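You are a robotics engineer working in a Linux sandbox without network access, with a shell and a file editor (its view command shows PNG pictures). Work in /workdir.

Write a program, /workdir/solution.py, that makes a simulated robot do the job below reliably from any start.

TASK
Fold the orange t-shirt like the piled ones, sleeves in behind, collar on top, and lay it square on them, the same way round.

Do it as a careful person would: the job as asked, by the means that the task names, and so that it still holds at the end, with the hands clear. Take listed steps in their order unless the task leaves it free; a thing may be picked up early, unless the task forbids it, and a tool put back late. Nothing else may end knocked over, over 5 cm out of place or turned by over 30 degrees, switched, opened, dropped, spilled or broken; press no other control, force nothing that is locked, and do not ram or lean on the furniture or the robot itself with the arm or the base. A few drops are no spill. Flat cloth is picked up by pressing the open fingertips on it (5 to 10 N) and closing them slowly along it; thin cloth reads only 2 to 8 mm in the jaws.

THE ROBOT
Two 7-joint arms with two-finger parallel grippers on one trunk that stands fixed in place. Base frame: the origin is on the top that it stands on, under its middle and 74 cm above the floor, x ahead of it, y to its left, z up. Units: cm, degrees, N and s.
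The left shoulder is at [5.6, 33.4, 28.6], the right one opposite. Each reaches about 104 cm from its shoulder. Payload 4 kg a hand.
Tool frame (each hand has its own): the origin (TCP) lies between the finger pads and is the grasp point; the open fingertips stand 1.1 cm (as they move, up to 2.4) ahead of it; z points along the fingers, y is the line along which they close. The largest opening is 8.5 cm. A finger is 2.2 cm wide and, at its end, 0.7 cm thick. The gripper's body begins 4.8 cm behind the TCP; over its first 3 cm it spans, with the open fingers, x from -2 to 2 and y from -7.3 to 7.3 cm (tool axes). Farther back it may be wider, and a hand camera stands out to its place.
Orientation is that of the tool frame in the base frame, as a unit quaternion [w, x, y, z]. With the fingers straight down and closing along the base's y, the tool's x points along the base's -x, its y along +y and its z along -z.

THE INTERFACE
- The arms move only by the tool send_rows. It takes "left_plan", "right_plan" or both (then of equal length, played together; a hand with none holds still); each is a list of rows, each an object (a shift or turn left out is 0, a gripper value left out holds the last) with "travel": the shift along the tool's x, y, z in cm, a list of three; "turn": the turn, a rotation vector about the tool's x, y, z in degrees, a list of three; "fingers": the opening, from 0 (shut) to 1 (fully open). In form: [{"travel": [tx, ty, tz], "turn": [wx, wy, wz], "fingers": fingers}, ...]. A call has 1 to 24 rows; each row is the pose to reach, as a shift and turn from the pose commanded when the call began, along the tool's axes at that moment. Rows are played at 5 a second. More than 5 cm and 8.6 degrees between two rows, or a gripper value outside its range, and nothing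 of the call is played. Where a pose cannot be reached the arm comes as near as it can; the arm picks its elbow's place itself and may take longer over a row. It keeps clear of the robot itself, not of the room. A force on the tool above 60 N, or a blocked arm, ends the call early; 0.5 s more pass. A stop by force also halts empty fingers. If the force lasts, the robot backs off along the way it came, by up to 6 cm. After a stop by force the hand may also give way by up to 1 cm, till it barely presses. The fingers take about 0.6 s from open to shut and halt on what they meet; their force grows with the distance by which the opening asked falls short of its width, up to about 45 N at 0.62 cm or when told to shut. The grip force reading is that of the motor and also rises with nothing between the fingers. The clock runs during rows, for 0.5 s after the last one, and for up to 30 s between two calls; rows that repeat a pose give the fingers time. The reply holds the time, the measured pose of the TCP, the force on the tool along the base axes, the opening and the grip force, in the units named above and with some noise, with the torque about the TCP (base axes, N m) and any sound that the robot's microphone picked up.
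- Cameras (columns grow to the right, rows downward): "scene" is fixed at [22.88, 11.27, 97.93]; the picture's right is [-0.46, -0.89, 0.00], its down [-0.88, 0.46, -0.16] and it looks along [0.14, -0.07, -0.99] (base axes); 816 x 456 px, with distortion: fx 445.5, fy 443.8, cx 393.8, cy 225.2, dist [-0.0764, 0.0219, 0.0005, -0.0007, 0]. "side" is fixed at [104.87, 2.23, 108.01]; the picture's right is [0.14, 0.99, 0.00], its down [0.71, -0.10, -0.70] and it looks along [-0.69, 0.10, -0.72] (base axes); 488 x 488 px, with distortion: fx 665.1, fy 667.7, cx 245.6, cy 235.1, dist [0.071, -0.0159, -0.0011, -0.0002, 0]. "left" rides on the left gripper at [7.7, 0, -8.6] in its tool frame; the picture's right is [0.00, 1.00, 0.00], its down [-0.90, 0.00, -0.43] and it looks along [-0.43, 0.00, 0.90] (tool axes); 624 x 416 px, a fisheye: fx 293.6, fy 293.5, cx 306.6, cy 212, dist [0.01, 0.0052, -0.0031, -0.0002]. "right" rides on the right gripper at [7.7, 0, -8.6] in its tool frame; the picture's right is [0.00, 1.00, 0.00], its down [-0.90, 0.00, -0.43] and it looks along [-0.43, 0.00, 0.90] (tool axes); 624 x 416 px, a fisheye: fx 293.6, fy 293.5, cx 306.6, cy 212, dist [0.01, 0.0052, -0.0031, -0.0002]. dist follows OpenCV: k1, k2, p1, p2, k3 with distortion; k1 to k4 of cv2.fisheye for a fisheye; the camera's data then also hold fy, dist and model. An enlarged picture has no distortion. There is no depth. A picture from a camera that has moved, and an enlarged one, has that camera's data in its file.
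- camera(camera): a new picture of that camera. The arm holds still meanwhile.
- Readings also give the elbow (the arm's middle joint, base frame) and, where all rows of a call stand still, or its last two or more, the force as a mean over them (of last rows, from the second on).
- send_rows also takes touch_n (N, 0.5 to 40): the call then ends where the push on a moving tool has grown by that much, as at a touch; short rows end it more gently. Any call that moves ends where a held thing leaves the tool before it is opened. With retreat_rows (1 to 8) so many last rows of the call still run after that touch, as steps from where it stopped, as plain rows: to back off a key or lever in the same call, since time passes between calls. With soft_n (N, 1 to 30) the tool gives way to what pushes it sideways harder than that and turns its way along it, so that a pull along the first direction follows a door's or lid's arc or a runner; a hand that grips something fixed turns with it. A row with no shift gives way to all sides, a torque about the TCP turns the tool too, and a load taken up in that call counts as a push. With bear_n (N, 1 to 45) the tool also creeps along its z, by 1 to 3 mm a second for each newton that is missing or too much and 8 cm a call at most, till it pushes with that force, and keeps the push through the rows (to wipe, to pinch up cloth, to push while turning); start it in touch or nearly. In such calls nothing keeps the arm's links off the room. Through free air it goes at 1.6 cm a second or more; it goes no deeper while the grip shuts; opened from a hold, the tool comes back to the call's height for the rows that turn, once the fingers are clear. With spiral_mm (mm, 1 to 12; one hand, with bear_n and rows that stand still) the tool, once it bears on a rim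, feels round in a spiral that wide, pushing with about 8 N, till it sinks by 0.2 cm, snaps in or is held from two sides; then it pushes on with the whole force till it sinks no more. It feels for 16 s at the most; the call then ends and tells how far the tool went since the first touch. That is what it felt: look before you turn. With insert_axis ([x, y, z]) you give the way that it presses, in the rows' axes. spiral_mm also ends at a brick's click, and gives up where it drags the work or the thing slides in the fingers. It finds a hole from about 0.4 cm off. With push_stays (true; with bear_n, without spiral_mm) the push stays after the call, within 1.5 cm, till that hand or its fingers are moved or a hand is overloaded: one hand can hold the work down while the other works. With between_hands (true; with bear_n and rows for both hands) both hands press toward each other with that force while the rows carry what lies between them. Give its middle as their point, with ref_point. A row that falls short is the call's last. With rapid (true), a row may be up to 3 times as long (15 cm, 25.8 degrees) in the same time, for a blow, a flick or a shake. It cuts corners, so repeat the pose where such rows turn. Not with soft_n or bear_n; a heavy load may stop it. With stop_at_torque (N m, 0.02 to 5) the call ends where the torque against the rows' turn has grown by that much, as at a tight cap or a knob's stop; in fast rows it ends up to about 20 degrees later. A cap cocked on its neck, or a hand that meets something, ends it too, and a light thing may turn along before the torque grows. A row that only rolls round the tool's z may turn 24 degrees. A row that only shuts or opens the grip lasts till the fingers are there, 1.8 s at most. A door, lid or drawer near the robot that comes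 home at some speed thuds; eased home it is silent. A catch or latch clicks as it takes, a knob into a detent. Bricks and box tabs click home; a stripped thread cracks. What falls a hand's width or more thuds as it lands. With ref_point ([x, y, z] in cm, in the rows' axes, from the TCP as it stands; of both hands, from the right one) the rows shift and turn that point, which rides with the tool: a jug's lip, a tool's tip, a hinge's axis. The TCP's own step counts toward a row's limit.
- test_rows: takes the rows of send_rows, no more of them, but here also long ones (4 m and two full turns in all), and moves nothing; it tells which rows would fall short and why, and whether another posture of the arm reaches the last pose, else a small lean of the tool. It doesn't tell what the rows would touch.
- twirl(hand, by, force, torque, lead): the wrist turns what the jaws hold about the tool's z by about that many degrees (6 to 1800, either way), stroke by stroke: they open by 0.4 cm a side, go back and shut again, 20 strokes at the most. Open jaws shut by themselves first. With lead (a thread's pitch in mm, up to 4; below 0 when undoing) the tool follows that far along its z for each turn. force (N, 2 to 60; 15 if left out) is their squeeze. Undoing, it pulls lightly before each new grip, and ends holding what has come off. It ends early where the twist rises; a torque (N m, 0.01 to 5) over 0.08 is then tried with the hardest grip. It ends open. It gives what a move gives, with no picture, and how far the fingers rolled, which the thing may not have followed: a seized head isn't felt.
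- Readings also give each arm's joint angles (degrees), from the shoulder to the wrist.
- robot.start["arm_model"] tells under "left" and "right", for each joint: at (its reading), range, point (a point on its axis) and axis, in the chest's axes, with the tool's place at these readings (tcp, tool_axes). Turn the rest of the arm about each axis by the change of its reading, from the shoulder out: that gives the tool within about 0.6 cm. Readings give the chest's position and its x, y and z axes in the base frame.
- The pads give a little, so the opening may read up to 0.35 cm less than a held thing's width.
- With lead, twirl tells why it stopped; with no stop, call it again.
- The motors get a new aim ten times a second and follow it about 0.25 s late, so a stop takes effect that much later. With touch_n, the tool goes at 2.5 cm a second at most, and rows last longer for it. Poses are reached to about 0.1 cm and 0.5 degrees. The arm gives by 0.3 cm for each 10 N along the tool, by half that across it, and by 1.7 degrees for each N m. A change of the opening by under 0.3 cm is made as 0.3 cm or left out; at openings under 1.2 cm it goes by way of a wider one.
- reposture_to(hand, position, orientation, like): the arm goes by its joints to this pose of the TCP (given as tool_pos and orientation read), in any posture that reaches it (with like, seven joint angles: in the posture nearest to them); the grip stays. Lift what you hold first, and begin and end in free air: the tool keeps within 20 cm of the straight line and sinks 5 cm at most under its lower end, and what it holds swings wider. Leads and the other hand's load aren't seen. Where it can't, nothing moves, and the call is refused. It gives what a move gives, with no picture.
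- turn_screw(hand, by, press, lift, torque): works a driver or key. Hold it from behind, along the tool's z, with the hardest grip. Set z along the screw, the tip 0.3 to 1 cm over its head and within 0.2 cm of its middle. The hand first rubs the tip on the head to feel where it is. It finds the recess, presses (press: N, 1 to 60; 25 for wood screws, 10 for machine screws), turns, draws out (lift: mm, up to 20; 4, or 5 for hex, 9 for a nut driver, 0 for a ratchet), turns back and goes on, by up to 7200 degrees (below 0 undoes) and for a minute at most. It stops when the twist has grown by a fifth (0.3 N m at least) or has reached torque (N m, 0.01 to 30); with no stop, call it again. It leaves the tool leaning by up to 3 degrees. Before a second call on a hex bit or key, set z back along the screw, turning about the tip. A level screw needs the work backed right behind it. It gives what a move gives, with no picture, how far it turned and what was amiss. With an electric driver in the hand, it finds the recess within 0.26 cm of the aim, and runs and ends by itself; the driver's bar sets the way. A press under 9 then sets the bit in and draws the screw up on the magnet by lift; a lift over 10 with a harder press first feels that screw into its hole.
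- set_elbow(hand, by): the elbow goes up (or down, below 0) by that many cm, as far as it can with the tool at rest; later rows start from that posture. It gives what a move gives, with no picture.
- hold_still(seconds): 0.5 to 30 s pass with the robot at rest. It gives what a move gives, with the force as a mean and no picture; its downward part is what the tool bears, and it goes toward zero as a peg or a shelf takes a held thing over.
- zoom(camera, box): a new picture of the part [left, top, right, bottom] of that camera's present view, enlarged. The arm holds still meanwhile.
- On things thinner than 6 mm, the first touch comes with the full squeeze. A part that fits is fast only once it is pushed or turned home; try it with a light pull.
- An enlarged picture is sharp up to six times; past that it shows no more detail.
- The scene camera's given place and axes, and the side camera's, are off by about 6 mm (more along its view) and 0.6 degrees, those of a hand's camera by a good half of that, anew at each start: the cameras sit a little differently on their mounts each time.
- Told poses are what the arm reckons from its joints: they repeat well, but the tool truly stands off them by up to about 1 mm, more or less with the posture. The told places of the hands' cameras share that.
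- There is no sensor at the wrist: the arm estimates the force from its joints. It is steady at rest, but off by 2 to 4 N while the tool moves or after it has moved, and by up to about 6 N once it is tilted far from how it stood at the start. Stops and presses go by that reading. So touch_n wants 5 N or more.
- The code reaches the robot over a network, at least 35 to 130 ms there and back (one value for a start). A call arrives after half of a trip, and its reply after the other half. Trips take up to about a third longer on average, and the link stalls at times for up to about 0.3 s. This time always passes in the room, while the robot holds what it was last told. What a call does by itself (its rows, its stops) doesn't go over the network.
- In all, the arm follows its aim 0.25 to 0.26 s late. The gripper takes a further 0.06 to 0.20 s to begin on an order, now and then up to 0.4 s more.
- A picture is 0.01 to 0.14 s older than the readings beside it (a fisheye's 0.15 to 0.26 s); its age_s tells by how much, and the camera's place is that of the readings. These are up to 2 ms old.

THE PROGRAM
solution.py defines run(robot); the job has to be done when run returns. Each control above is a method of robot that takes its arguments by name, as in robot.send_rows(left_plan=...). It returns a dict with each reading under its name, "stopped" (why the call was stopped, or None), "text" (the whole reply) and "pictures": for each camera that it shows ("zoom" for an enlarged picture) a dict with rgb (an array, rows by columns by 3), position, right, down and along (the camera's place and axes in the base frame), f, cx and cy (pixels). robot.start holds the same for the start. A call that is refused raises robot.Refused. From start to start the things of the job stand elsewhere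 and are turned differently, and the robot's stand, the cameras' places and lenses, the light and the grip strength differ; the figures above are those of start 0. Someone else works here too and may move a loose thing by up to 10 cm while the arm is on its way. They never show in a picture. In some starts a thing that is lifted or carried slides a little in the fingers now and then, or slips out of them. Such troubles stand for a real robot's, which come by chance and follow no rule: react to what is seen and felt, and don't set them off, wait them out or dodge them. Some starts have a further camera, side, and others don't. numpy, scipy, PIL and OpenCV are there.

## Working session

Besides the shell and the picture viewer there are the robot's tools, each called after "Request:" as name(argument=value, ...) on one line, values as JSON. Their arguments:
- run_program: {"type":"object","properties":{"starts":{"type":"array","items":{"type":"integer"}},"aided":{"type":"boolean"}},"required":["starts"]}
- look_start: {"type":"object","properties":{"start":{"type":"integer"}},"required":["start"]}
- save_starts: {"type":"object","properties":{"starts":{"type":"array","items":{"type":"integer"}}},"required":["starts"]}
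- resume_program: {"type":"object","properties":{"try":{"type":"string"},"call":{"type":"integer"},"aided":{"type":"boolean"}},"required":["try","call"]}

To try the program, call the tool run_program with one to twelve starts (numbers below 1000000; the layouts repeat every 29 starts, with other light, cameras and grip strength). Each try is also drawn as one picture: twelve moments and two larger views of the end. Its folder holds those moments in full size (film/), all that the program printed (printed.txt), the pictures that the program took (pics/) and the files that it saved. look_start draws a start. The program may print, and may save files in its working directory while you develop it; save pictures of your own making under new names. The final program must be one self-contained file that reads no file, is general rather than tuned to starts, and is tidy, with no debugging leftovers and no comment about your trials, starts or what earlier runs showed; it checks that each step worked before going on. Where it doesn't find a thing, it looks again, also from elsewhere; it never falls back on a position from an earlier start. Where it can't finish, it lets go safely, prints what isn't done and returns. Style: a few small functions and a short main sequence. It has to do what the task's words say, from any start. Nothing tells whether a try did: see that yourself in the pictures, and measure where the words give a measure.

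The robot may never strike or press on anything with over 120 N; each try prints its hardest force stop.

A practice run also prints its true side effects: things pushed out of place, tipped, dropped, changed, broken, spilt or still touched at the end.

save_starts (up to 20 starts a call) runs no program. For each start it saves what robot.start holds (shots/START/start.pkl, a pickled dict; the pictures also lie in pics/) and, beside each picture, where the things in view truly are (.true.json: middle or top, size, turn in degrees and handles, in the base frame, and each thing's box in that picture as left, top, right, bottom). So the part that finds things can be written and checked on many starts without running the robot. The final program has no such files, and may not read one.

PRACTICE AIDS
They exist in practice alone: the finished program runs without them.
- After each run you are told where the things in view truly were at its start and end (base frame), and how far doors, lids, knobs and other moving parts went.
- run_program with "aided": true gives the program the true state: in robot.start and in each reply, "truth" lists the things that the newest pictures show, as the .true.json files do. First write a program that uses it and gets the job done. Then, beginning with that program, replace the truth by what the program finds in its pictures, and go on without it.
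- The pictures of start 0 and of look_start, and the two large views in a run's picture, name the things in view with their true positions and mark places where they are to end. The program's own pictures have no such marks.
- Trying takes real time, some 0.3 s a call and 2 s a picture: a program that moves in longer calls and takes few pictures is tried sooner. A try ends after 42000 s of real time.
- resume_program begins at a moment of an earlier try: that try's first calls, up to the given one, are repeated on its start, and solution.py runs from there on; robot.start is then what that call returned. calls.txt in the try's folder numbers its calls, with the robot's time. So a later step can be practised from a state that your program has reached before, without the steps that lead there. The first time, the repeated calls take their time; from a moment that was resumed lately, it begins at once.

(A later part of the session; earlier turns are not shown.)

View /workdir/tmp/a.png

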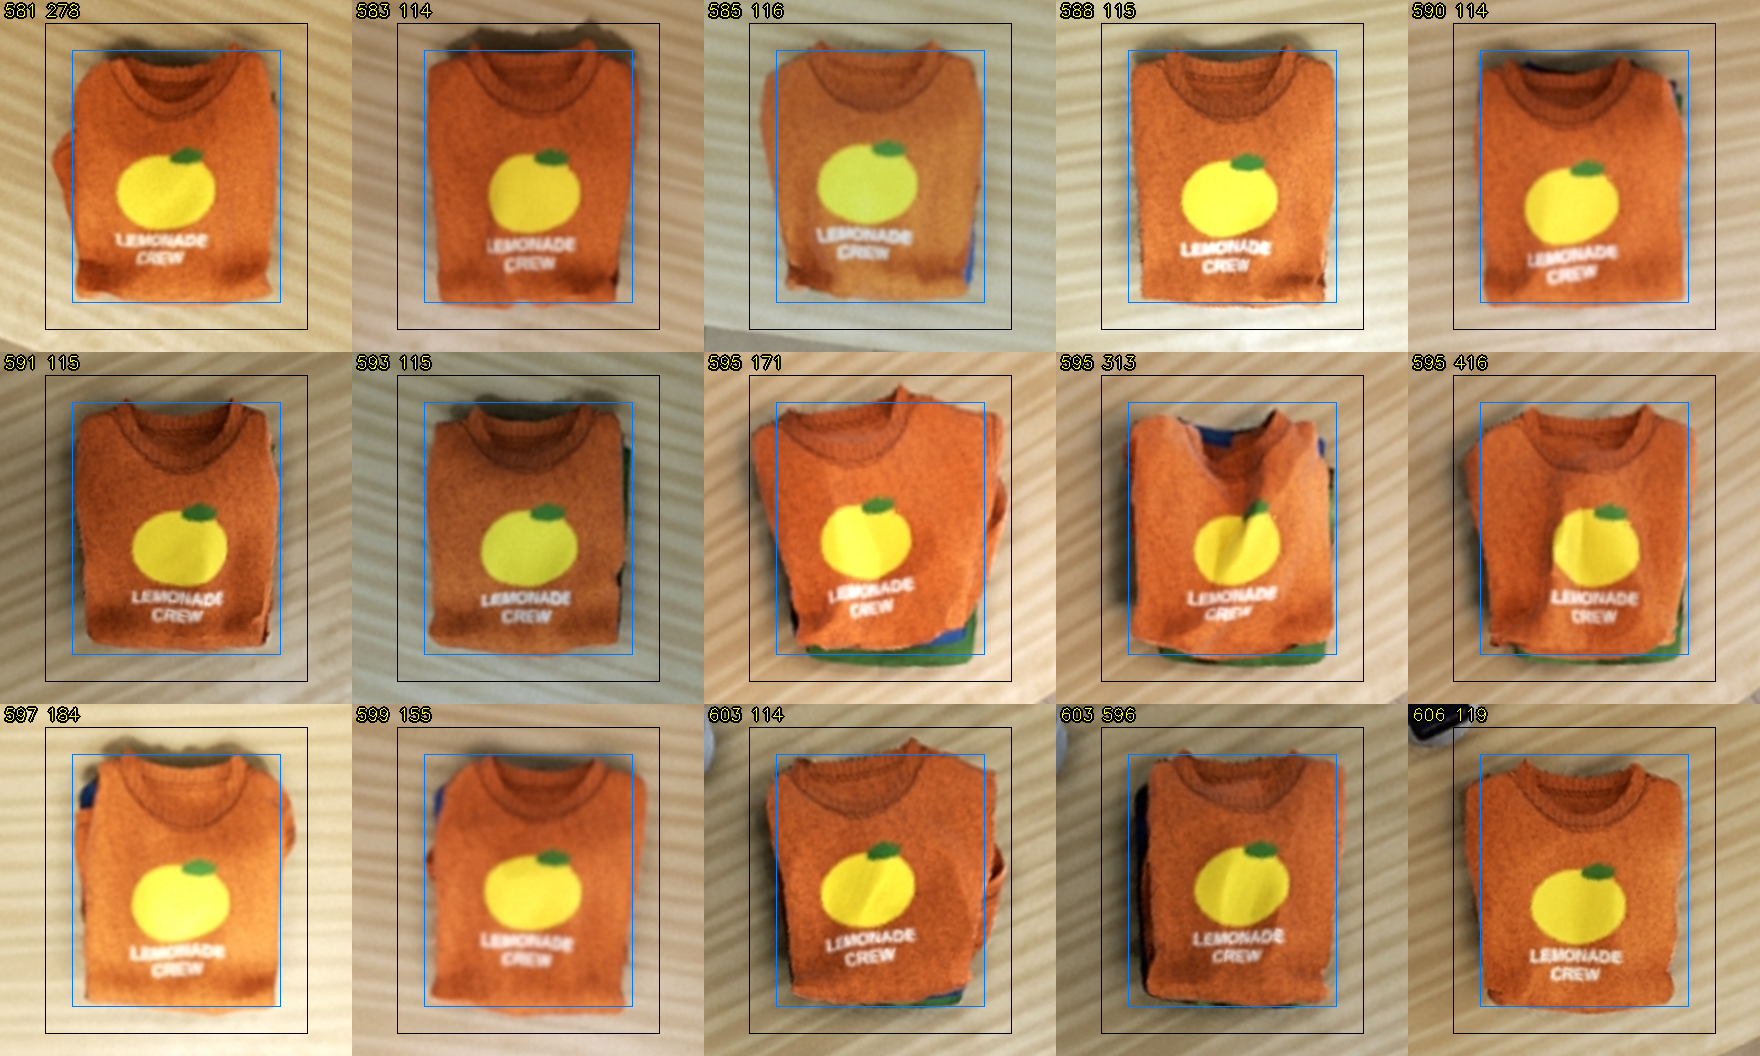

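```bash
cd /workdir && cat src/a_base.py src/b_see.py
```

```text
"""Fold the orange t-shirt like the piled ones and lay it square on them.

Places on the table are complex numbers (x + iy, cm) and directions are unit complex numbers.
A tool pose is [x, y, z, yaw, lean x, lean y]: the fingers point down but for the lean, and
yaw is the bearing of the hand's camera.
"""
import contextlib
import itertools
from collections import namedtuple

import cv2
import numpy as np
from scipy import ndimage
from scipy.spatial import cKDTree
from scipy.spatial.transform import Rotation


class Setback(Exception):
    """A step did not come out as it should."""


class Impasse(Exception):
    """The job cannot be finished."""


def heading(degrees):
    return np.exp(1j * np.radians(degrees))


def bearing(direction):
    return np.degrees(np.angle(direction))


def unit(vector):
    return vector / (np.abs(vector) + 1e-9)


def wrap(degrees):
    return (degrees + 180) % 360 - 180


def over(value):
    return np.maximum(value, 0)


def cheapest(results):
    return min(results, key=lambda result: result[0])


def xy(places):
    return np.stack([np.real(places), np.imag(places)], -1)


def trace(corners, step=0.5):
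    """Evenly spaced points along a line through the corners."""
    corners = np.asarray(corners, complex)
    along = np.r_[0, np.cumsum(np.abs(np.diff(corners)))]
    return np.interp(np.arange(step / 2, along[-1], step), along, corners)


class Frame(namedtuple("Frame", "origin ahead")):
    """A place and a direction on the table; local points are ahead + i * leftward."""

    def world(self, local):
        return self.origin + self.ahead * local

    def local(self, world):
        return (world - self.origin) / self.ahead


# ---------------------------------------------------------------- seeing

CELL = 0.25
MAP_CORNER = -20 - 90j
MAP = MAP_CORNER + CELL * (np.arange(480)[:, None] + 1j * np.arange(720))


def lookup(layer, places):
    """The values of a map layer at these places."""
    cells = np.rint(xy(np.asarray(places) - MAP_CORNER) / CELL).astype(int)
    return layer[np.clip(cells[..., 0], 0, MAP.shape[0] - 1), np.clip(cells[..., 1], 0, MAP.shape[1] - 1)]


def disc(radius):
    size = 2 * round(radius / CELL) + 1
    return cv2.getStructuringElement(cv2.MORPH_ELLIPSE, (size, size))


def morph(mask, operation, radius):
    return cv2.morphologyEx(mask.astype(np.uint8), operation, disc(radius)) > 0


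def depth_in(mask):
    """How far each cell lies inside the mask, in cm; below 0 outside."""
    inside, outside = (cv2.distanceTransform(m.astype(np.uint8), cv2.DIST_L2, 5) for m in (mask, ~mask))
    return CELL * np.clip(inside - outside - np.where(mask, 0.5, -0.5), -400, 400)


def largest(mask):
    labels, count = ndimage.label(mask)
    return labels == 1 + np.argmax(np.bincount(labels.ravel())[1:]) if count else mask


def area(mask):
    return mask.sum() * CELL ** 2


def outline(mask):
    """The points round a mask, anticlockwise."""
    ring = max(cv2.findContours(mask.astype(np.uint8), cv2.RETR_EXTERNAL, cv2.CHAIN_APPROX_NONE)[0], key=len)
    return trace(MAP[ring[:, 0, 1], ring[:, 0, 0]], CELL)


def from_above(picture, height):
    """A hand camera's picture redrawn on the map, for things at that height; black where unseen."""
    rays = np.dstack([MAP.real, MAP.imag, np.full(MAP.shape, height)]) - picture["position"]
    right, down, along = (rays @ np.asarray(picture[axis]) for axis in ("right", "down", "along"))
    off_axis = np.hypot(right, down) + 1e-9
    angle = np.arctan2(off_axis, along)
    scale = angle * np.polyval([*picture["dist"][3::-1], 1], angle ** 2) / off_axis
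    columns = np.where(angle < 1.05, right * scale * picture["f"] + picture["cx"], -9)
    rows = down * scale * picture["fy"] + picture["cy"]
    return cv2.remap(picture["rgb"], columns.astype(np.float32), rows.astype(np.float32), cv2.INTER_LINEAR)


def tints(image, blur):
    """Redness, yellowness and brightness of each cell."""
    smooth = cv2.GaussianBlur(image.astype(np.float32), (0, 0), blur / CELL)
    red, green, blue = np.log(smooth + 6).transpose(2, 0, 1)
    return red - green, green - blue, smooth.max(2)


View = namedtuple("View", "shirt printed blue seen image")


def read_view(picture, height=0.4):
    """Masks of the orange shirt, its yellow print, the blue pile and all that the picture shows."""
    image = from_above(picture, height)
    redness, yellowness, brightness = tints(image, 0.2)
    seen = morph(brightness > 28, cv2.MORPH_OPEN, 0.5)
    bare = seen & (np.abs(redness - 0.2) < 0.3)
    bare_red, bare_yellow = (np.median(tint[bare]) if bare.any() else 0.2 for tint in (redness, yellowness))
    orange = seen & (redness > bare_red + 0.26)
    if area(orange) > 50:
        orange &= redness > (bare_red + np.percentile(redness[orange], 30)) / 2 - 0.03
    printed = morph(seen & ~orange & (yellowness > bare_yellow + 0.45), cv2.MORPH_OPEN, 0.5)
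    printed &= morph(orange, cv2.MORPH_DILATE, 3)
    shirt = morph(morph(orange | printed, cv2.MORPH_CLOSE, 0.5), cv2.MORPH_OPEN, 0.5)
    shirt = ndimage.binary_fill_holes(largest(shirt))
    blue = largest(morph(seen & (redness + yellowness < bare_red + bare_yellow - 0.65), cv2.MORPH_OPEN, 0.5))
    return View(shirt, printed & shirt, ndimage.binary_fill_holes(blue), seen, image)


def grain_of(image):
    """The run of the stripes at each cell, as a doubled angle; long where they are all parallel."""
    shade = np.log(image[..., 1].astype(np.float32) + 6)
    slope_x, slope_y = np.gradient(cv2.GaussianBlur(shade, (0, 0), 1) - cv2.GaussianBlur(shade, (0, 0), 4))
    return ndimage.gaussian_filter(unit((slope_x + 1j * slope_y) ** 2), 1.5 / CELL)


def woodiness(picture):
    """How much each cell looks like the top before the robot (-2 to 2, 0 if unknown), and its grain."""
    image, view = from_above(picture, 0), read_view(picture)
    redness, yellowness, brightness = tints(image, 0.7)
    cloth = morph(view.shirt | view.blue, cv2.MORPH_DILATE, 4)
    known = morph(view.seen & (brightness > 55), cv2.MORPH_ERODE, 2.5) & ~cloth
    sample = known & (np.abs(MAP - 20) < 25)
    hue, grain = yellowness - 1.7 * redness, grain_of(image)
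    run = unit((grain * np.abs(grain) ** 6)[sample].sum())
    score = np.clip((hue - np.percentile(hue[sample], 60)) / 0.03 + 1.2, -1, 1)
    score += np.clip(((grain / run).real - 0.45) / 0.25, -1, 1)
    return np.where(cloth, 1, score * known), run


def find_table(pictures):
    """The bare table top: the rectangle that holds the most wood, less what stands on it."""
    scores, runs = zip(*map(woodiness, pictures))
    wood, places = ((np.sum(scores, 0) - 0.3) * (MAP.real > 10))[::2, ::2].ravel(), MAP[::2, ::2].ravel()
    best = -np.inf
    for across in np.sqrt(unit(sum(runs))) * heading(np.arange(-2, 2.1)):
        ways = across * 1j ** np.arange(4)
        reach = (places / ways[:, None]).real
        least = (FOOTINGS / ways[:, None]).real.max(1) + 4
        edges = least + 20
        for side in [*range(4)] * 2:
            within = np.delete(reach < edges[:, None], side, 0).all(0) & (reach[side] > least[side])
            gain = np.cumsum(np.bincount((2 * (reach[side, within] - least[side])).astype(int), wood[within], 1))
            edges[side] = least[side] + (1 + np.argmax(gain)) / 2
        total = wood[(reach < edges[:, None]).all(0)].sum()
        if total > best:
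            best, top = total, ((MAP / ways[:, None, None]).real < edges[:, None, None]).all(0)
    foreign = ndimage.gaussian_filter(np.max(scores, 0), 2 / CELL) < 0.2
    foreign = morph(foreign & top & (MAP.real > 20), cv2.MORPH_OPEN, 4)
    return top, morph(foreign, cv2.MORPH_DILATE, 4)


Box = namedtuple("Box", "frame length width")
PILE_TOP = 4.2


def find_pile(view):
    """The top shirt of the pile, its frame pointing to the collar, and whether it is in full view."""
    middle, size, angle = cv2.minAreaRect(xy(outline(view.blue)).astype(np.float32))
    width, length = sorted(size)
    frame = Frame(complex(*middle), heading(angle + 90 * (size[1] > size[0])))
    local = frame.local(MAP[view.blue])
    central = local.real[np.abs(local.imag) < 2]
    if central.max() + central.min() > 0:
        frame = Frame(frame.origin, -frame.ahead)
    hidden = morph(view.blue, cv2.MORPH_DILATE, 1.5) & view.shirt
    return Box(frame, length, width), area(view.blue) > 0.85 * length * width and area(hidden) < 9


# The flat shirt from the middle between its neck points: toward the collar + i * across.
NECK, SHOULDER, CUFF, ARMPIT, HEM = 5.35j, -4.2 + 14j, -12.7 + 24.3j, -17.4 + 15.3j, -41.5 + 15.3j
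NECKLINE = [np.conj(NECK), -1.4 - 2.6j, -1.7, -1.4 + 2.6j, NECK]
UPPER_EDGE = [[-2 - 9.5j, *NECKLINE, SHOULDER, CUFF, -18.6 + 20.3j, ARMPIT]]
YOKE = [[-2.7 - 11j, *NECKLINE, -2.7 + 11j]]
COLLAR = [[-0.7 - 6.4j, -5.1j, -0.9 - 3j, -1.25, -0.9 + 3j, 5.1j, -0.7 + 6.4j]]
SKIRT = [[HEM + 17, HEM, np.conj(HEM), np.conj(HEM) + 17]]


def mirrored(edges):
    return [np.conj(edge[::-1]) for edge in edges]


def frames_round(frame, shift, turn, shifts=5, turns=5):
    steps = np.linspace(-shift, shift, shifts)
    x, y, angle = (grid.reshape(-1, 1) for grid in np.meshgrid(steps, steps, np.linspace(-turn, turn, turns)))
    return Frame(frame.origin + x + 1j * y, frame.ahead * heading(angle))


def match(mask, edges, near=None, hidden=None, within=12):
    """The least misfit in cm of these anticlockwise edges on the mask's outline, and the frame in which they lie so.

    Where a map layer tells that cloth may be hidden, a miss counts for little.
    """
    lines = [trace(edge, 1.0) for edge in edges]
    inward = np.concatenate([1j * unit(np.gradient(line)) for line in lines])
    points, depth = np.concatenate(lines), depth_in(mask)
    pivot = points.mean()
    probes, wanted = np.r_[points + 0.6 * inward, points - 0.6 * inward] - pivot, np.repeat([0.6, -0.6], len(points))
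    worst = np.full(MAP.shape, 2.5) if hidden is None else np.where(hidden & (depth > -7), 0.8, 2.5)

    def best(frames, every=1):
        places = frames.world(probes[::every])
        misses = np.minimum(np.abs(lookup(depth, places) - wanted[::every]), lookup(worst, places))
        errors = np.sqrt((misses ** 2).mean(1))
        return [(errors[k], Frame(frames.origin[k, 0], frames.ahead[k, 0])) for k in np.argsort(errors)[:12]]

    if near:
        seeds = best(frames_round(Frame(near.world(pivot), near.ahead), within, 24, 25, 13), 2)[:1]
    else:
        spots = MAP[::5, ::5][depth[::5, ::5] > -3]
        origins, angles = (grid.reshape(-1, 1) for grid in np.meshgrid(spots, np.arange(0, 360, 8)))
        seeds = best(Frame(origins, heading(angles)), 3)
    for shift, turn in ((1, 4), (0.3, 1.2)):
        seeds = [best(frames_round(frame, shift, turn))[0] for _, frame in seeds]
    error, frame = cheapest(seeds)
    return error, Frame(frame.world(-pivot), frame.ahead)


def likeliest_match(mask, edges, guess, hidden=None):
    """Like match, but a fit near the guess goes before a slightly better one elsewhere."""
    near, anywhere = (match(mask, edges, frame, hidden) for frame in (guess, None))
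    return near if near[0] < anywhere[0] + 0.25 else anywhere


def find_collar(shirt, guess):
    """How unlike a collar the outline is near a guess (1 is too unlike), and the middle between its points."""
    misfit, collar = match(shirt, COLLAR, guess, within=4.5)
    return misfit / 0.45, collar.origin


def creasing(view, frame):
    """How steeply the shading of the plain cloth changes across the middle of a folded shirt, per cm."""
    redness, _, brightness = tints(view.image, 0.35)
    plain = morph(view.shirt & (redness > np.median(redness[view.shirt]) - 0.15), cv2.MORPH_ERODE, 1)
    plain &= np.abs(frame.local(MAP).real + 1.5) < 6
    slope_x, slope_y = np.gradient(np.log(brightness + 6), CELL)
    return np.sqrt((((slope_x + 1j * slope_y) / frame.ahead).imag[plain] ** 2).sum() / (plain.sum() + 1))


def corner_at(mask, tip):
    """A frame at a place on the mask's outline that points out of the mask."""
    return Frame(tip, unit(tip - MAP[mask & (np.abs(MAP - tip) < 5)].mean()))


def box_round(mask, ahead):
    """The tightest box round a mask that points roughly that way."""
    directions = ahead * heading(np.arange(-20, 20.1, 0.5))
    local = xy(outline(mask) / directions[:, None])
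    low, high = np.percentile(local, [2, 98], axis=1)
    k = np.argmin((high - low).prod(1))
    return Box(Frame(complex(*(high + low)[k] / 2) * directions[k], directions[k]), *(high - low)[k])
```

```bash
cd /workdir && cat src/c_arm.py
```

```text
# ---------------------------------------------------------------- arms

HANDS = ("left", "right")
BASE = {"left": 6 + 33j, "right": 6 - 33j}
FOOTINGS = np.array([0, *BASE.values()])
SHOULDER_HEIGHT, UPPER_ARM, FOREARM = 28.6, 42.1, 31.4
TIP, WRIST = 2.4, 33.4  # from the shut fingertips back to the TCP, and to the wrist
HAND_BALLS = np.array([[0, 0, -2, 2], [0, 2.6, -7, 2.8], [0, -2.6, -7, 2.8], [0, 0, -12.5, 4.3], [0, 0, -19, 4.6],
                       [0, 0, -26, 4.6], [0, 0, -WRIST, 5.2], [7.7, 0, -12, 2.7], [5.5, 2.5, -18.5, 3],
                       [5.5, -2.5, -18.5, 3]])
FIXED_BALLS = np.array([[0, 0, 3, 6], [2, 0, 10, 5], [-13, 0, 70, 12]] + [[-z / 4, 0, z, 3] for z in range(18, 60, 7)]
                       + [[base.real, base.imag, z, 5] for base in BASE.values() for z in (4, 12, 20, 28)])
LOW, HOVER, FARTHEST = 9, 12, 68  # heights of the fingertips, and how far ahead any part of an arm may go
LINK_RADII = [5.4, 6.5, 8, 5.2, 6, 7.5, 9]  # wider toward the elbow, which the arm places by itself
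LEANS = np.r_[0, (np.array([[10], [22], [35], [50], [68]]) * heading(np.arange(0, 360, 30))).ravel()]


def make_pose(place, height, yaw, lean=0):
    return np.stack(np.broadcast_arrays(np.real(place), np.imag(place), height, yaw, np.real(lean), np.imag(lean)), -1)


def place_of(pose):
    return pose[..., 0] + 1j * pose[..., 1]


def raised(pose, by):
    return pose + make_pose(0, by, 0)


def turned(poses):
    """The tool's rotations at these poses."""
    _, _, _, yaw, lean_x, lean_y = np.reshape(poses, (-1, 6)).T
    upright = Rotation.from_euler("xz", np.c_[np.full_like(yaw, 180), yaw], degrees=True)
    return Rotation.from_rotvec(np.c_[lean_y, -lean_x, 0 * yaw], degrees=True) * upright


def dot(a, b):
    return (a * b).sum(-1, keepdims=True)


def normed(vectors):
    return vectors / np.sqrt(dot(vectors, vectors) + 1e-9)


def gaps(balls, others):
    """The least gap between each set of balls and each other set."""
    a, b = balls.reshape(-1, 4), others.reshape(-1, 4)
    squares = dot(a[:, :3], a[:, :3]) + dot(b[:, :3], b[:, :3]).T - 2 * a[:, :3] @ b[:, :3].T
    gap = np.sqrt(over(squares)) - a[:, 3:] - b[:, 3]
    return gap.reshape(*balls.shape[:2], *others.shape[:2]).min((1, 3))


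def posture(hand, poses):
    """How awkward these poses are for the arm with its elbow up, and balls that cover the arm."""
    poses = np.reshape(poses, (-1, 6))
    axes = turned(poses).as_matrix()
    centres = poses[:, None, :3] + HAND_BALLS[:, :3] @ axes.transpose(0, 2, 1)
    shoulder, wrist = np.r_[xy(BASE[hand]), SHOULDER_HEIGHT], centres[:, 6]
    span, line = np.linalg.norm(wrist - shoulder, axis=1, keepdims=True), normed(wrist - shoulder)
    along = (UPPER_ARM ** 2 - FOREARM ** 2 + span ** 2) / (2 * span)
    upward = normed([0, 0, 1] - line * line[:, 2:])
    elbow = shoulder + along * line + np.sqrt(over(UPPER_ARM ** 2 - along ** 2)) * upward
    forearm, fingers = normed(wrist - elbow), axes[..., 2]
    hinge, outward = normed(np.cross(fingers, forearm)), place_of(wrist) - BASE[hand]
    bend = np.degrees(np.arccos(np.clip(dot(forearm, fingers)[:, 0], -1, 1)))
    roll = np.degrees(np.arccos(np.clip(dot(hinge, axes[..., 1])[:, 0], -1, 1)))
    roll = np.maximum(roll, np.abs(poses[:, 3] - bearing(outward)))
    links = np.stack([start + share * (elbow - start) for start in (wrist, shoulder + 0 * wrist)
                      for share in (0.25, 0.5, 0.75)] + [elbow], 1)
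    balls = np.concatenate([np.dstack([centres, 0 * centres[..., 0] + HAND_BALLS[:, 3]]),
                            np.dstack([links, 0 * links[..., 0] + LINK_RADII])], 1)
    room = np.minimum(gaps(balls[:, :12], FIXED_BALLS[None])[:, 0], (balls[:, 1:, 2] - balls[:, 1:, 3]).min(1))
    behind, ahead = ((BASE[hand] - place_of(elbow)) / unit(outward)).real, (balls[..., 0] + balls[..., 3]).max(1)
    excess = [29.5 - span[:, 0], span[:, 0] - 68, (bend - 102) / 3, (25 - bend) / 4, (roll - 130) / 9,
              (behind - 3) / 3, (20 - np.abs(outward)) / 3, (-3 - outward.real) / 3, 1.5 * (2.5 - room),
              ahead - FARTHEST]
    return (over(np.array(excess)) ** 2).sum(0), balls


class Course:
    """A hand's way with the leans it could take at each pose.

    For a pinch both fingertips stay level. With a roll, the hand keeps that lean along the pinched ridge.
    """

    def __init__(self, hand, way, surcharge=0, roll=None):
        low, ridge = way[:, 2:3] < LOW, heading(way[:, 3:4])
        self.leans = np.tile(LEANS, (len(way), 1)) if roll is None else ridge * (roll + 1j * np.linspace(-48, 48, 9))
        if low[0]:
            self.leans[0] = ridge[0] * (np.linspace(-42, 42, len(LEANS)) if roll is None else roll)
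        self.hand, self.poses = hand, way[:, None] + make_pose(0, 0, 0, self.leans)
        strain, balls = posture(hand, self.poses)
        self.costs = strain.reshape(self.leans.shape) + np.abs(self.leans) ** 2 / np.where(low, 900, 2400)
        self.costs += surcharge / len(way)
        if low[0]:
            self.costs[0] += posture(hand, raised(self.poses[0], HOVER))[0]
        self.balls = balls.reshape(*self.leans.shape, -1, 4)
        self.least = self.costs.min(1).sum()

    def costs_after(self, k, last):
        """The costs of the leans at a pose after that lean at the one before; the wrist keeps off the arm's base."""
        midway = place_of(self.balls[k, :, 6] + self.balls[k - 1, last, 6]) / 2 - BASE[self.hand]
        change = np.abs(self.leans[k] - self.leans[k - 1, last])
        return self.costs[k] + change ** 2 / 900 + (over(22 - np.abs(midway)) / 3) ** 2


def fit_pair(first, second, limit=np.inf):
    """The leans with which two courses stay in reach and clear of each other: the cost and the ways."""
    total, chosen = 0, []
    for k in range(len(first.poses)):
        costs = [course.costs_after(k, chosen[-1][n]) if k else course.costs[0]
                 for n, course in enumerate((first, second))]
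        for spread in (0, 6):
            a, b = (np.flatnonzero(cost <= cost.min() + spread) for cost in costs)
            clash = over(5 - gaps(first.balls[k, a], second.balls[k, b])) ** 3 / 2
            if not clash.any():
                break
        both = costs[0][a, None] + costs[1][b] + clash
        i, j = np.unravel_index(both.argmin(), both.shape)
        total += both[i, j]
        chosen.append((a[i], b[j]))
        if total > limit:
            return np.inf, None
    steps = np.arange(len(chosen))
    return total, {course.hand: course.poses[steps, pick] for course, pick in zip((first, second), zip(*chosen))}


def best_pair(pairs):
    best = np.inf, None
    for first, second in sorted(pairs, key=lambda pair: pair[0].least + pair[1].least):
        if first.least + second.least < best[0]:
            best = cheapest([best, fit_pair(first, second, best[0])])
    return best


def pinch_courses(hand, way, twists, rolls):
    """The courses of a hand for a way that begins with a pinch: either way round, and a little twisted."""
    for flip, twist, roll in itertools.product((0, 180), twists, rolls):
        course = way + make_pose(0, 0, flip + twist)
        off = course[:, 3] - bearing(place_of(course) - BASE[hand])
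        course[:, 3] -= 360 * round((off.min() + off.max()) / 720)
        yield Course(hand, course, abs(twist) / 18, roll)


def rest_pose(hand):
    outward = heading(10 * np.sign(BASE[hand].imag))
    return make_pose(BASE[hand] + 27 * outward, 44, bearing(outward))


def plan_ways(ways, twists=(0, -25, 25), rolls=(None,)):
    """Fit yaws and leans to the hands' ways: the cost, and each hand's poses. A hand with no way rests."""
    stops = len(next(iter(ways.values())))
    ways = {hand: ways.get(hand, np.tile(rest_pose(hand), (stops, 1))) for hand in HANDS}
    courses = [pinch_courses(hand, way, twists, rolls) if way[0, 2] < LOW else [Course(hand, way)]
               for hand, way in ways.items()]
    return best_pair(itertools.product(*courses))


def is_safe(ways):
    """Tell that both arms can follow these ways and stay apart."""
    (left_strain, left), (right_strain, right) = (posture(hand, ways[hand]) for hand in HANDS)
    return max(left_strain.max(), right_strain.max()) < 20 and gaps(left, right).diagonal().min() > 0


def reach_cost(hand, places):
    """A quick guess at how awkward it is to work at these places."""
    distance = np.abs(places - BASE[hand])
    excess = [(30 - distance) / 9, (20 - distance) / 3, (distance - 63) / 10, (distance - 86) / 2,
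              (19 - np.abs(places)) / 3, (12 - np.real(places)) / 4]
    return (over(np.array(excess)) ** 2).sum(0)


def pair_cost(left, right):
    """A quick guess at how awkward it is to have the hands at these places together."""
    apart = []
    for sign, hand, own, other in ((-1, "left", left, right), (1, "right", right, left)):
        seen = (other - BASE[hand]) * np.conj(unit(own - BASE[hand]))
        apart.append(np.where(seen.real < np.abs(own - BASE[hand]), sign * seen.imag, np.abs(own - other)))
    return reach_cost("left", left) + reach_cost("right", right) + (over(15 - np.minimum(*apart)) / 5) ** 2


class Rig:
    """The robot, moved by poses of the fingertips."""

    def __init__(self, robot):
        self.robot, self.state = robot, dict(robot.start)
        self.yaw, self.holding = dict.fromkeys(HANDS, 0), set()

    def call(self, control, **arguments):
        reply = getattr(self.robot, control)(**arguments)
        self.state.update(reply)
        return reply

    def time(self):
        return self.state["time_s"]

    def picture(self, hand):
        return self.call("camera", camera=hand)["pictures"][hand]

    def tool(self, hand):
        position, orientation = self.state[hand + "_tool_pos"], self.state[hand + "_orientation"]
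        return np.array(position), Rotation.from_quat(np.roll(orientation, -1))

    def pose(self, hand):
        position, rotation = self.tool(hand)
        fingers = rotation.apply([0, 0, 1])
        lean = unit(place_of(fingers)) * np.degrees(np.arccos(np.clip(-fingers[2], -1, 1)))
        yaw = -bearing(place_of((turned(make_pose(0, 0, 0, lean))[0].inv() * rotation).apply([1, 0, 0])))
        tip = position + TIP * fingers
        return make_pose(place_of(tip), tip[2], self.yaw[hand] + wrap(yaw - self.yaw[hand]), lean)

    def holds(self, hand, least=0.12):
        return least < self.state[hand + "_grip_width"] < 2.4

    def squeeze(self):
        """Ease and shut again any fingers that halted on the soft cloth short of their full force."""
        for hand in HANDS:
            if hand in self.holding and self.state[hand + "_finger_force"] < 15:
                eased = max(self.state[hand + "_grip_width"] + 0.06, 0.42)
                self.call("send_rows", **{hand + "_plan": [{"fingers": eased / 8.5}, {"fingers": 0}]})

    def settle(self, hand, pose):
        """Go to a pose by the joints, with the elbow up and the wrist bent the usual way."""
        rotation, swivel = turned(pose)[0], float(-np.sign(BASE[hand].imag) * bearing(place_of(pose) - BASE[hand]))
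        self.call("reposture_to", hand=hand, position=(pose[:3] - rotation.apply([0, 0, TIP])).tolist(),
                  orientation=np.roll(rotation.as_quat(), 1).tolist(), like=[swivel, 15, 0, 90, 0, 75, 0])
        self.yaw[hand] = pose[3]

    def unwind(self, limit=55):
        """Settle an arm whose elbow has swung out further than that or whose wrist has flipped."""
        for hand in HANDS:
            joints = self.state[hand + "_joint angles"]
            if abs(joints[2]) > limit or joints[5] < 0:
                with contextlib.suppress(self.robot.Refused):
                    self.settle(hand, self.pose(hand))

    def rows(self, hand, poses, openings):
        position, rotation = self.tool(hand)
        goals = turned(poses)
        travels = rotation.inv().apply(poses[:, :3] - goals.apply([0, 0, TIP]) - position)
        turns = (rotation.inv() * goals).as_rotvec(degrees=True)
        return [{"travel": travel.tolist(), "turn": turn.tolist(),
                 **({} if np.isnan(cm) or hand in self.holding else {"fingers": cm / 8.5})}
                for travel, turn, cm in zip(travels, turns, openings)]

    def move(self, ways, openings=np.nan, step=4.4, **options):
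        """Lead the hands through their poses together, free ones with these openings (cm); tell if they got there."""
        ways = {hand: np.vstack([self.pose(hand), way]) for hand, way in ways.items()}
        legs = np.abs(np.diff(list(ways.values()), axis=1))
        length, swing = np.linalg.norm(legs[..., :3], axis=2), np.linalg.norm(legs[..., 4:], axis=2) + legs[..., 3]
        counts = np.ceil(np.maximum(length / step, swing / 8.2).max(0) + 1e-6).astype(int)
        times = np.concatenate([k + np.arange(1, count + 1) / count for k, count in enumerate(counts)])
        openings = np.repeat(np.broadcast_to(openings, counts.shape), counts).astype(float)
        for part in np.array_split(np.arange(len(times)), np.ceil(len(times) / 24)):
            poses = {hand: np.array([np.interp(times[part], np.arange(len(way)), column) for column in way.T]).T
                     for hand, way in ways.items()}
            plans = {hand + "_plan": self.rows(hand, poses[hand], openings[part]) for hand in ways}
            stopped = self.call("send_rows", **plans, **options)["stopped"]
            self.yaw.update({hand: poses[hand][:, 3].mean() for hand in ways})
            self.yaw.update({hand: self.pose(hand)[3] for hand in ways})
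            if stopped or any(np.linalg.norm(self.pose(hand)[:3] - poses[hand][-1, :3]) > 1.5 for hand in ways):
                return False
        return True

    def glide(self, ways, openings=np.nan):
        """Like move, with the hands leaning further where reach or the other hand asks for it."""
        stops = len(next(iter(ways.values())))
        _, fitted = fit_pair(*(Course(hand, ways.get(hand, np.tile(self.pose(hand), (stops, 1)))) for hand in HANDS))
        return self.move({hand: fitted[hand] for hand in ways}, openings)

    def travel(self, goals, openings=np.nan):
        """Bring hands to new poses through free air, together or one after the other."""
        shares = np.linspace(0, 1, 7)[:, None]
        ways = {hand: self.pose(hand) + shares * (goals.get(hand, self.pose(hand)) - self.pose(hand)) for hand in HANDS}
        for hand in goals:
            ways[hand][1:-1, 2] = np.maximum(ways[hand][1:-1, 2], HOVER)
        together, early, late = np.arange(1, 7), np.minimum(np.arange(1, 13), 6), over(np.arange(-5, 7))
        timings = [(together, together)] + [(early, late), (late, early)] * (len(goals) == 2)
        _, fitted = best_pair([[Course(hand, ways[hand][timing], len(timing) / 6)
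                                for hand, timing in zip(HANDS, pair)] for pair in timings])
        if not self.move({hand: np.vstack([fitted[hand][:-1], goals[hand]]) for hand in goals}, openings):
            raise Setback("a hand did not get to its place")
```

```bash
cd /workdir && sed -n 1,360p src/d_job.py
```

```text
# ---------------------------------------------------------------- places

FOLD, TAPER = 8.4, 0.2  # a side is lifted that far from the middle: a little less at the collar, more at the hem
STRIP = 9.2  # how far from the middle that fold ends up
COLLAR_END, WAIST, HEM_END = -3.9, -22.8, -39.5  # where along its length the shirt is pinched for folding
HANGING = 4  # the stop of a route at which the cloth hangs ready to be laid
ELBOW_ROOM = 25  # how far a hand keeps from its arm's base on the way there

# Points all over the flat shirt, and over the shirt as it is trailed by one hand and laid down by two.
BODY = np.r_[NECK, -NECK, -2 + 10j, -2 - 10j,
             np.add.outer(np.linspace(SHOULDER.real, HEM.real, 6), np.linspace(-1j, 1j, 4) * HEM.imag).flat]
SLEEVES = np.array([-7 + 18j, -14 + 21j, -7 - 18j, -14 - 21j])
TRAILED = np.add.outer([-8j, 0, 8j], [-12, -22, -32, -41, -48]).ravel()
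OPENED = np.r_[trace([22j, -14 + 20j, -29 + 14j, -31, -30 - 15j, -21 - 17j, -22j], 7),
               np.add.outer([-2, -15], [-9j, 0, 9j]).flat]


class Scene:
    """The table and the pile as last seen, and the sites at which the shirt could be folded."""

    def __init__(self, pictures):
        top, self.foreign = find_table(pictures)
        self.edge, self.pile, self.pile_seen_whole, self.folding = depth_in(top), None, False, None
        self.clear = self.clearance()

    def clearance(self):
        taken = self.foreign | (np.abs(MAP[..., None] - FOOTINGS) < 6).any(2)
        return -depth_in(taken | self.on_pile(MAP))

    def on_pile(self, places, margin=0.5):
        if not self.pile:
            return np.zeros(np.shape(places), bool)
        return (np.abs(xy(self.pile.frame.local(places))) < np.array(self.pile[1:]) / 2 + margin).all(-1)

    def place_pile(self, pile):
        moved = not self.pile or abs(pile.frame.origin - self.pile.frame.origin) > 2
        self.pile = pile
        self.clear = self.clearance()
        if moved:
            self.folding = folding_sites(self)

    def note_pile(self, picture):
        """Take the pile's place from a picture; tell if it shows that, or shows the pile where it was."""
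        view = read_view(picture, PILE_TOP - 1.2)
        if area(view.blue) < 200:
            return False
        pile, whole = find_pile(view)
        if whole or not self.pile_seen_whole:
            self.place_pile(pile)
            self.pile_seen_whole = whole
        return whole or self.pile_seen_whole and self.on_pile(MAP[view.blue], 1.2).mean() > 0.95

    def note_use(self, site):
        """Make a site for folding a little dearer, so that a second attempt tends to differ; give it back."""
        sites, costs = self.folding
        costs += 3 * (np.abs(sites.origin - site.origin)[:, 0] < 4)
        return site

    def sites(self):
        """All the frames worth trying on the table, in a column."""
        spots = MAP[::10, ::10][(self.edge[::10, ::10] > 0) & (self.clear[::10, ::10] > 0)]
        spots = spots[(spots.real > 8) & (np.abs(spots) < 70)]
        return Frame(*(grid.reshape(-1, 1) for grid in np.meshgrid(spots, heading(np.arange(0, 360, 10)))))

    def brink(self, places, margin):
        """How badly each row of places lacks that margin to the table's edge."""
        return ((over(margin - lookup(self.edge, places)) / 3) ** 2).sum(-1)

    def crowding(self, places, overhang=1.0):
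        """How badly cloth at each row of places would hang over the edge or lie against something."""
        return overhang * self.brink(places, 1) + ((over(2.5 - lookup(self.clear, places)) / 2) ** 2).sum(-1)

    def aloof(self, places):
        """How far each row of places is from the best site for folding."""
        sites, costs = self.folding
        return ((np.abs(places - sites.world(WAIST)[np.argmin(costs)]) / 11) ** 2).sum(-1)

    def straying(self, places, height):
        """How badly a hand at these places would leave the free part of the table."""
        off = over(4 - lookup(self.edge, places))
        if np.ndim(height) or height >= LOW:
            return (np.minimum(off, over(np.abs(places) - 55)) / 2) ** 2
        clear = lookup(self.clear, places)
        return ((off + over(5 - clear) + 3 * over(3.5 - clear) + over(np.abs(places) - 58) / 2) / 2) ** 2

    def effort(self, left, right, height=0):
        """How awkward it is to have the hands at each row of places."""
        return (pair_cost(left, right) + self.straying(left, height) + self.straying(right, height)).sum(-1)


def promising(sites, costs, apart=9):
    """The sites with their costs, cheapest first, leaving out those much like an earlier one."""
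    while np.isfinite(costs).any():
        k = np.argmin(costs)
        site = Frame(sites.origin[k, 0], sites.ahead[k, 0])
        yield costs[k], site
        alike = (np.abs(sites.origin - site.origin) < apart) & (np.abs(sites.ahead - site.ahead) < apart / 22)
        costs = np.where(alike[:, 0], np.inf, costs)


def choose_site(sites, costs, planner, tries=4):
    """The best of a few promising sites once the ways there are planned: the cost, the site and the ways."""
    results = []
    for guess, site in itertools.islice(promising(sites, costs), tries):
        if results and guess + 1.5 > cheapest(results)[0]:
            break
        cost, ways = planner(site)
        results.append((guess + cost, site, ways))
    return cheapest(results)


def laying_stops(length, drag, spare=3):
    """Distances along a site and heights by which hanging cloth of that length is laid down on it."""
    shares = np.array([0.96, 0.72, 0.48, 0.24])
    along = np.r_[-length - drag - 2, -(length + drag) * shares, -2, 0]
    return along, np.r_[length + spare, length * shares + 0.5, 3.5, 1]


def route(hold, toward, site, stops, turn):
    """Places, angles and heights from a hold, up over the cloth that lies toward that side, to the stops at a site."""
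    along, heights = stops
    peeled, shares = hold.origin + toward * heights[0] / 4, np.array([0, 1 / 3, 2 / 3])
    places = np.r_[hold.origin, peeled + shares * (site.world(along[0]) - peeled), site.world(along)]
    angles = bearing(hold.ahead) + turn * np.r_[0, shares, np.ones(len(along))]
    return places, angles, np.r_[0, 0.7 * heights[0], heights[0] + 2.5, heights[0] + 2.5, heights]


def solo_ways(hold, site, stops, twist):
    """The two ways for one hand to carry cloth by a hold, turning it either way round."""
    turn = wrap(bearing(site.ahead / hold.ahead) + twist)
    routes = [route(hold, -hold.ahead, site, stops, turn + more) for more in (0, -360 * np.sign(turn))]
    return [make_pose(places, heights, angles) for places, angles, heights in routes]


def pair_ways(hold, toward, site, stops, left, widening=1):
    """Ways for two hands that carry cloth by the places left and -left of a hold, without crossing."""
    start, end = (wrap(bearing(frame.ahead * left / 1j)) for frame in (hold, site))
    places, angles, heights = route(hold, toward, site, stops, end - start)
    offsets = left * np.where(np.arange(len(places)) > HANGING, widening, 1) * heading(angles)
    for base, offset in zip(BASE.values(), (offsets, -offsets)):
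        from_base = (places + offset - base)[1:HANGING]
        places[1:HANGING] += over(ELBOW_ROOM - np.abs(from_base)) * unit(from_base)
    return {hand: make_pose(places + offset, heights, angles + 90) for hand, offset in zip(HANDS, (offsets, -offsets))}


def carrying_cost(scene, sites, stops, left):
    along, heights = (values[[0, 2, 3, 4]] for values in stops)
    return (0.7 * scene.effort(sites.world(along + left), sites.world(along - left), heights)
            + scene.effort(sites.world(left), sites.world(-left)))


def tucking_cost(scene, sites):
    """How awkward it would be to tuck in the sides of a shirt that lies at these sites."""
    collars, hems = (sites.world(end + FOLD * np.array([1j, -1j])) for end in (COLLAR_END, HEM_END))
    return np.minimum(scene.effort(collars, hems), scene.effort(hems, collars))


def lying_cost(scene, sites):
    return scene.crowding(sites.world(BODY)) + scene.crowding(sites.world(SLEEVES), 0.2)


def folding_cost(scene, site):
    """How awkward it would be to fold a shirt that lies at a site, and to pile it."""
    piling, _ = plan_piling(scene.pile.frame, Frame(site.world(WAIST), site.ahead))
    return piling + tucking_cost(scene, site)


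def folding_sites(scene):
    """A column of good sites to fold the shirt at, and their costs."""
    sites, left = scene.sites(), 7j * np.sign(scene.pile.frame.ahead.real)
    guesses = tucking_cost(scene, sites) + lying_cost(scene, sites)
    guesses += scene.effort(sites.world(WAIST + left), sites.world(WAIST - left))
    shortlist = [site for _, site in itertools.islice(promising(sites, guesses, 5), 80)]
    sites = Frame(*np.transpose(shortlist)[..., None])
    return sites, lying_cost(scene, sites) + [folding_cost(scene, site) for site in shortlist]


# ---------------------------------------------------------------- looking

SURVEY = (43 + 26j, 43 - 26j)


def look_pose(hand, place, height=46):
    outward = unit(place - BASE[hand])
    distance = np.clip(abs(place - BASE[hand]), 20, 60)
    lean = np.clip(distance - 27, 0, 12)
    return make_pose(BASE[hand] + (distance + 7 - lean) * outward, height, bearing(outward), lean * outward)


def look_at(rig, place):
    """A picture of a place from the nearer hand, with the other one out of the way."""
    hand, other = sorted(HANDS, key=lambda hand: abs(place - BASE[hand]))
    rig.travel({hand: look_pose(hand, place), other: rest_pose(other)}, 8.5)
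    rig.unwind(33)
    return rig.picture(hand)


def survey(rig):
    """Raise both hands and take stock of the table: the scene, and roughly where the shirt lies."""
    for hand, place in zip(HANDS, SURVEY):
        rig.settle(hand, look_pose(hand, place, 48))
    pictures = [rig.picture(hand) for hand in HANDS]
    views, scene = [read_view(picture) for picture in pictures], Scene(pictures)
    shirt, blue = max((view.shirt for view in views), key=area), max((view.blue for view in views), key=area)
    look_for_pile(rig, scene, MAP[blue].mean() if blue.any() else 30)
    if not scene.pile:
        raise Impasse("the pile is nowhere to be seen")
    return scene, Frame(21 + (MAP[shirt].mean() if shirt.any() else 30), 1)


def look_for_pile(rig, scene, guess):
    """Look at the pile from one place after another; tell if its place is then certain."""
    return any(scene.note_pile(look_at(rig, place)) for place in (guess, guess + 8j, guess - 8j, *SURVEY))


def look_for_shirt(rig, guess, height=0.4):
    """A view of the whole shirt, looked for at a guess first."""
    for place in (guess, *SURVEY, 25, 20 + 55j, 20 - 55j) * 2:
        for looks_left in (2, 1, 0):
            view = read_view(look_at(rig, place), height)
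            if area(view.shirt) < 100:
                break
            middle, cut_off = MAP[view.shirt].mean(), area(morph(view.shirt, cv2.MORPH_DILATE, 1) & ~view.seen)
            if not looks_left or cut_off < 4 or cut_off < 15 and abs(middle - place) < 6:
                return view
            place = middle
    raise Impasse("the shirt is nowhere to be seen")


# ---------------------------------------------------------------- handling

# The fingers are set on the cloth with an opening and a force, and may sink further as they close.
Pinch = namedtuple("Pinch", "gape press sink")
LIGHT, FIRM, DEEP = Pinch(3, 6, 0), Pinch(3.5, 6, 0.2), Pinch(6, 10, 0)  # for a heap, a flat shirt and a folded one
RUB = 0.34 * np.array([1, -0.5, 0.5, -0.5, 0.5])


def pinch(rig, scene, ways, shirt, kind, outward=0):
    """Take hold where the low ways begin; after a miss or a thin catch, more firmly and further into the cloth.

    If it is told which way is outward, the finger on the inner side stays put, so the cloth does too.
    """
    grips = {hand: way[0] for hand, way in ways.items() if way[0, 2] < LOW}
    axes = {hand: heading(grip[3] + 90) for hand, grip in grips.items()}
    shifts = {hand: make_pose(axis * (outward / axis).real * kind.gape / 2, 0, 0) for hand, axis in axes.items()}
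    for extra, least_catch in ((0, 0.18), (1.5, 0.18), (3, 0.12)):
        landings = {hand: landing(scene, shirt, grip, extra) + shifts[hand]
                    for hand, grip in grips.items() if hand not in rig.holding}
        firmness = Pinch(min(kind.gape + extra, DEEP.gape), min(kind.press + extra, DEEP.press), kind.sink)
        if extra:
            rig.move({hand: raised(rig.pose(hand), np.array([0, 3])) for hand in landings}, firmness.gape)
        else:
            hover_over(rig, shirt, ways, landings, firmness.gape)
        press_and_close(rig, landings, shifts, firmness)
        rig.holding.update(hand for hand in landings if rig.holds(hand, least_catch))
        if len(rig.holding) == len(grips):
            return
    rig.holding.update(grips)
    raise Setback("the fingers caught no cloth")


def landing(scene, shirt, grip, further_in):
    """The pose in which the open fingertips are about to touch the cloth at a grip."""
    shift = further_in * unit(MAP[shirt].mean() - place_of(grip))
    floor = PILE_TOP * scene.on_pile(place_of(grip) + shift, 1)
    return grip + make_pose(shift, floor + 1.1 * np.sin(np.radians(np.hypot(*grip[4:]))), 0)


def hover_over(rig, shirt, ways, landings, gape):
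    """Bring the hands over their landings, and see that the shirt still lies there."""
    rig.travel({hand: raised(landings[hand], HOVER) if hand in landings else ways[hand][0] for hand in ways}, gape)
    rig.unwind()
    for hand, pose in landings.items():
        view = read_view(rig.picture(hand), pose[2] + 0.4)
        near = view.seen & (np.abs(MAP - place_of(pose)) < 7)
        if area(near & (view.shirt != shirt)) > 0.25 * area(near):
            raise Setback("the shirt has been moved")


def press_and_close(rig, landings, shifts, kind):
    """Set the open fingertips on the cloth and close them slowly along it, rubbing a little."""
    rig.move({hand: [raised(pose, 2)] for hand, pose in landings.items()})
    for hand, pose in landings.items():
        rig.move({hand: [raised(pose, -pose[2] - 1)]}, touch_n=kind.press)
    shares = np.array([0.2, 0.4, 0.6, 0.85, 0.85])[:, None]
    ways = {hand: rig.pose(hand) - shares * shifts[hand] + make_pose(RUB * heading(pose[3]), -kind.sink, 0)
            for hand, pose in landings.items()}
    rig.move(ways, np.r_[np.linspace(kind.gape, 1.3, 4)[1:], 0, 0])


def check_held(rig):
    if not all(map(rig.holds, rig.holding)):
        raise Setback("the shirt has slipped from the fingers")


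def carry(rig, ways, first=1, last=None, step=4.4):
    """Lead the hands through that part of their ways with the cloth held; if held up, settle the arms and go on."""
    for _ in range(2):
        rest = {hand: way[first:last] for hand, way in ways.items()}
        arrived = rig.move(rest, step=step)
        check_held(rig)
        if arrived:
            return
        rig.unwind(15)
        first += np.argmin(sum(np.linalg.norm((rest[hand] - rig.pose(hand))[:, :3], axis=1) for hand in rest))
    raise Setback("a hand was held up")


def hang(rig, ways):
    carry(rig, ways, 1, HANGING + 1)
    rig.unwind(60)


def let_go(rig, onward=0, opening=2.5):
    """Open the hands, stroke the pinched edge flat along that way, and lift them."""
    poses = {hand: rig.pose(hand) for hand in rig.holding}
    rig.holding.clear()
    stroke = make_pose(np.array([0, 0.5, 1, 1]) * onward, [0, 0.2, 0.8, HOVER], 0)
    rig.glide({hand: pose + stroke for hand, pose in poses.items()}, opening)


def put_down(rig, scene):
    """Lower cloth that still hangs in the air, by one hand, on the freest part of the table."""
    carriers = [hand for hand in HANDS if hand in rig.holding and rig.holds(hand) and rig.pose(hand)[2] > 18]
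    for hand in carriers[:1]:
        costs = (over(15 - np.minimum(scene.edge - 3, scene.clear)) + reach_cost(hand, MAP)
                 + scene.aloof(MAP[..., None]))
        free = MAP.flat[np.argmin(costs)]
        _, ways = plan_ways({hand: make_pose(free, [50, 30, LOW], bearing(free - BASE[hand]))})
        rig.glide({each: make_pose(place_of(rig.pose(each)), [45], rig.pose(each)[3]) for each in rig.holding})
        rig.holding = {hand}
        rig.travel({each: way[0] for each, way in ways.items()}, 2.5)
        carry(rig, ways)


@contextlib.contextmanager
def recovering(rig, scene):
    """Try something; after a setback, say so and get the hands free."""
    try:
        yield
    except (Setback, rig.robot.Refused) as setback:
        print("Setback:", setback)
        with contextlib.suppress(Setback, rig.robot.Refused):
            put_down(rig, scene)
        if rig.holding:
            let_go(rig)


# ---------------------------------------------------------------- spreading

NEAR_INSET, FAR_INSET = 2, 5  # how far inside its ends the trailed shirt is held
TWISTS = (50, -40, 140)  # how far the hanging shirt is turned before it is trailed, round by round
Grip = namedtuple("Grip", "along across inset")  # where two hands hold the flat shirt, and how far inside its edge
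BY_HEM, BY_SHOULDERS, BY_NECK = Grip(-39.2, 13.3, 3), Grip(-6.7, 12.5, 3), Grip(-2.7, 5.8, 2.5)


def outermost(scene, shirt, score):
    """The frame at the point of the outline with the best score, among those that fingers can be set on."""
```

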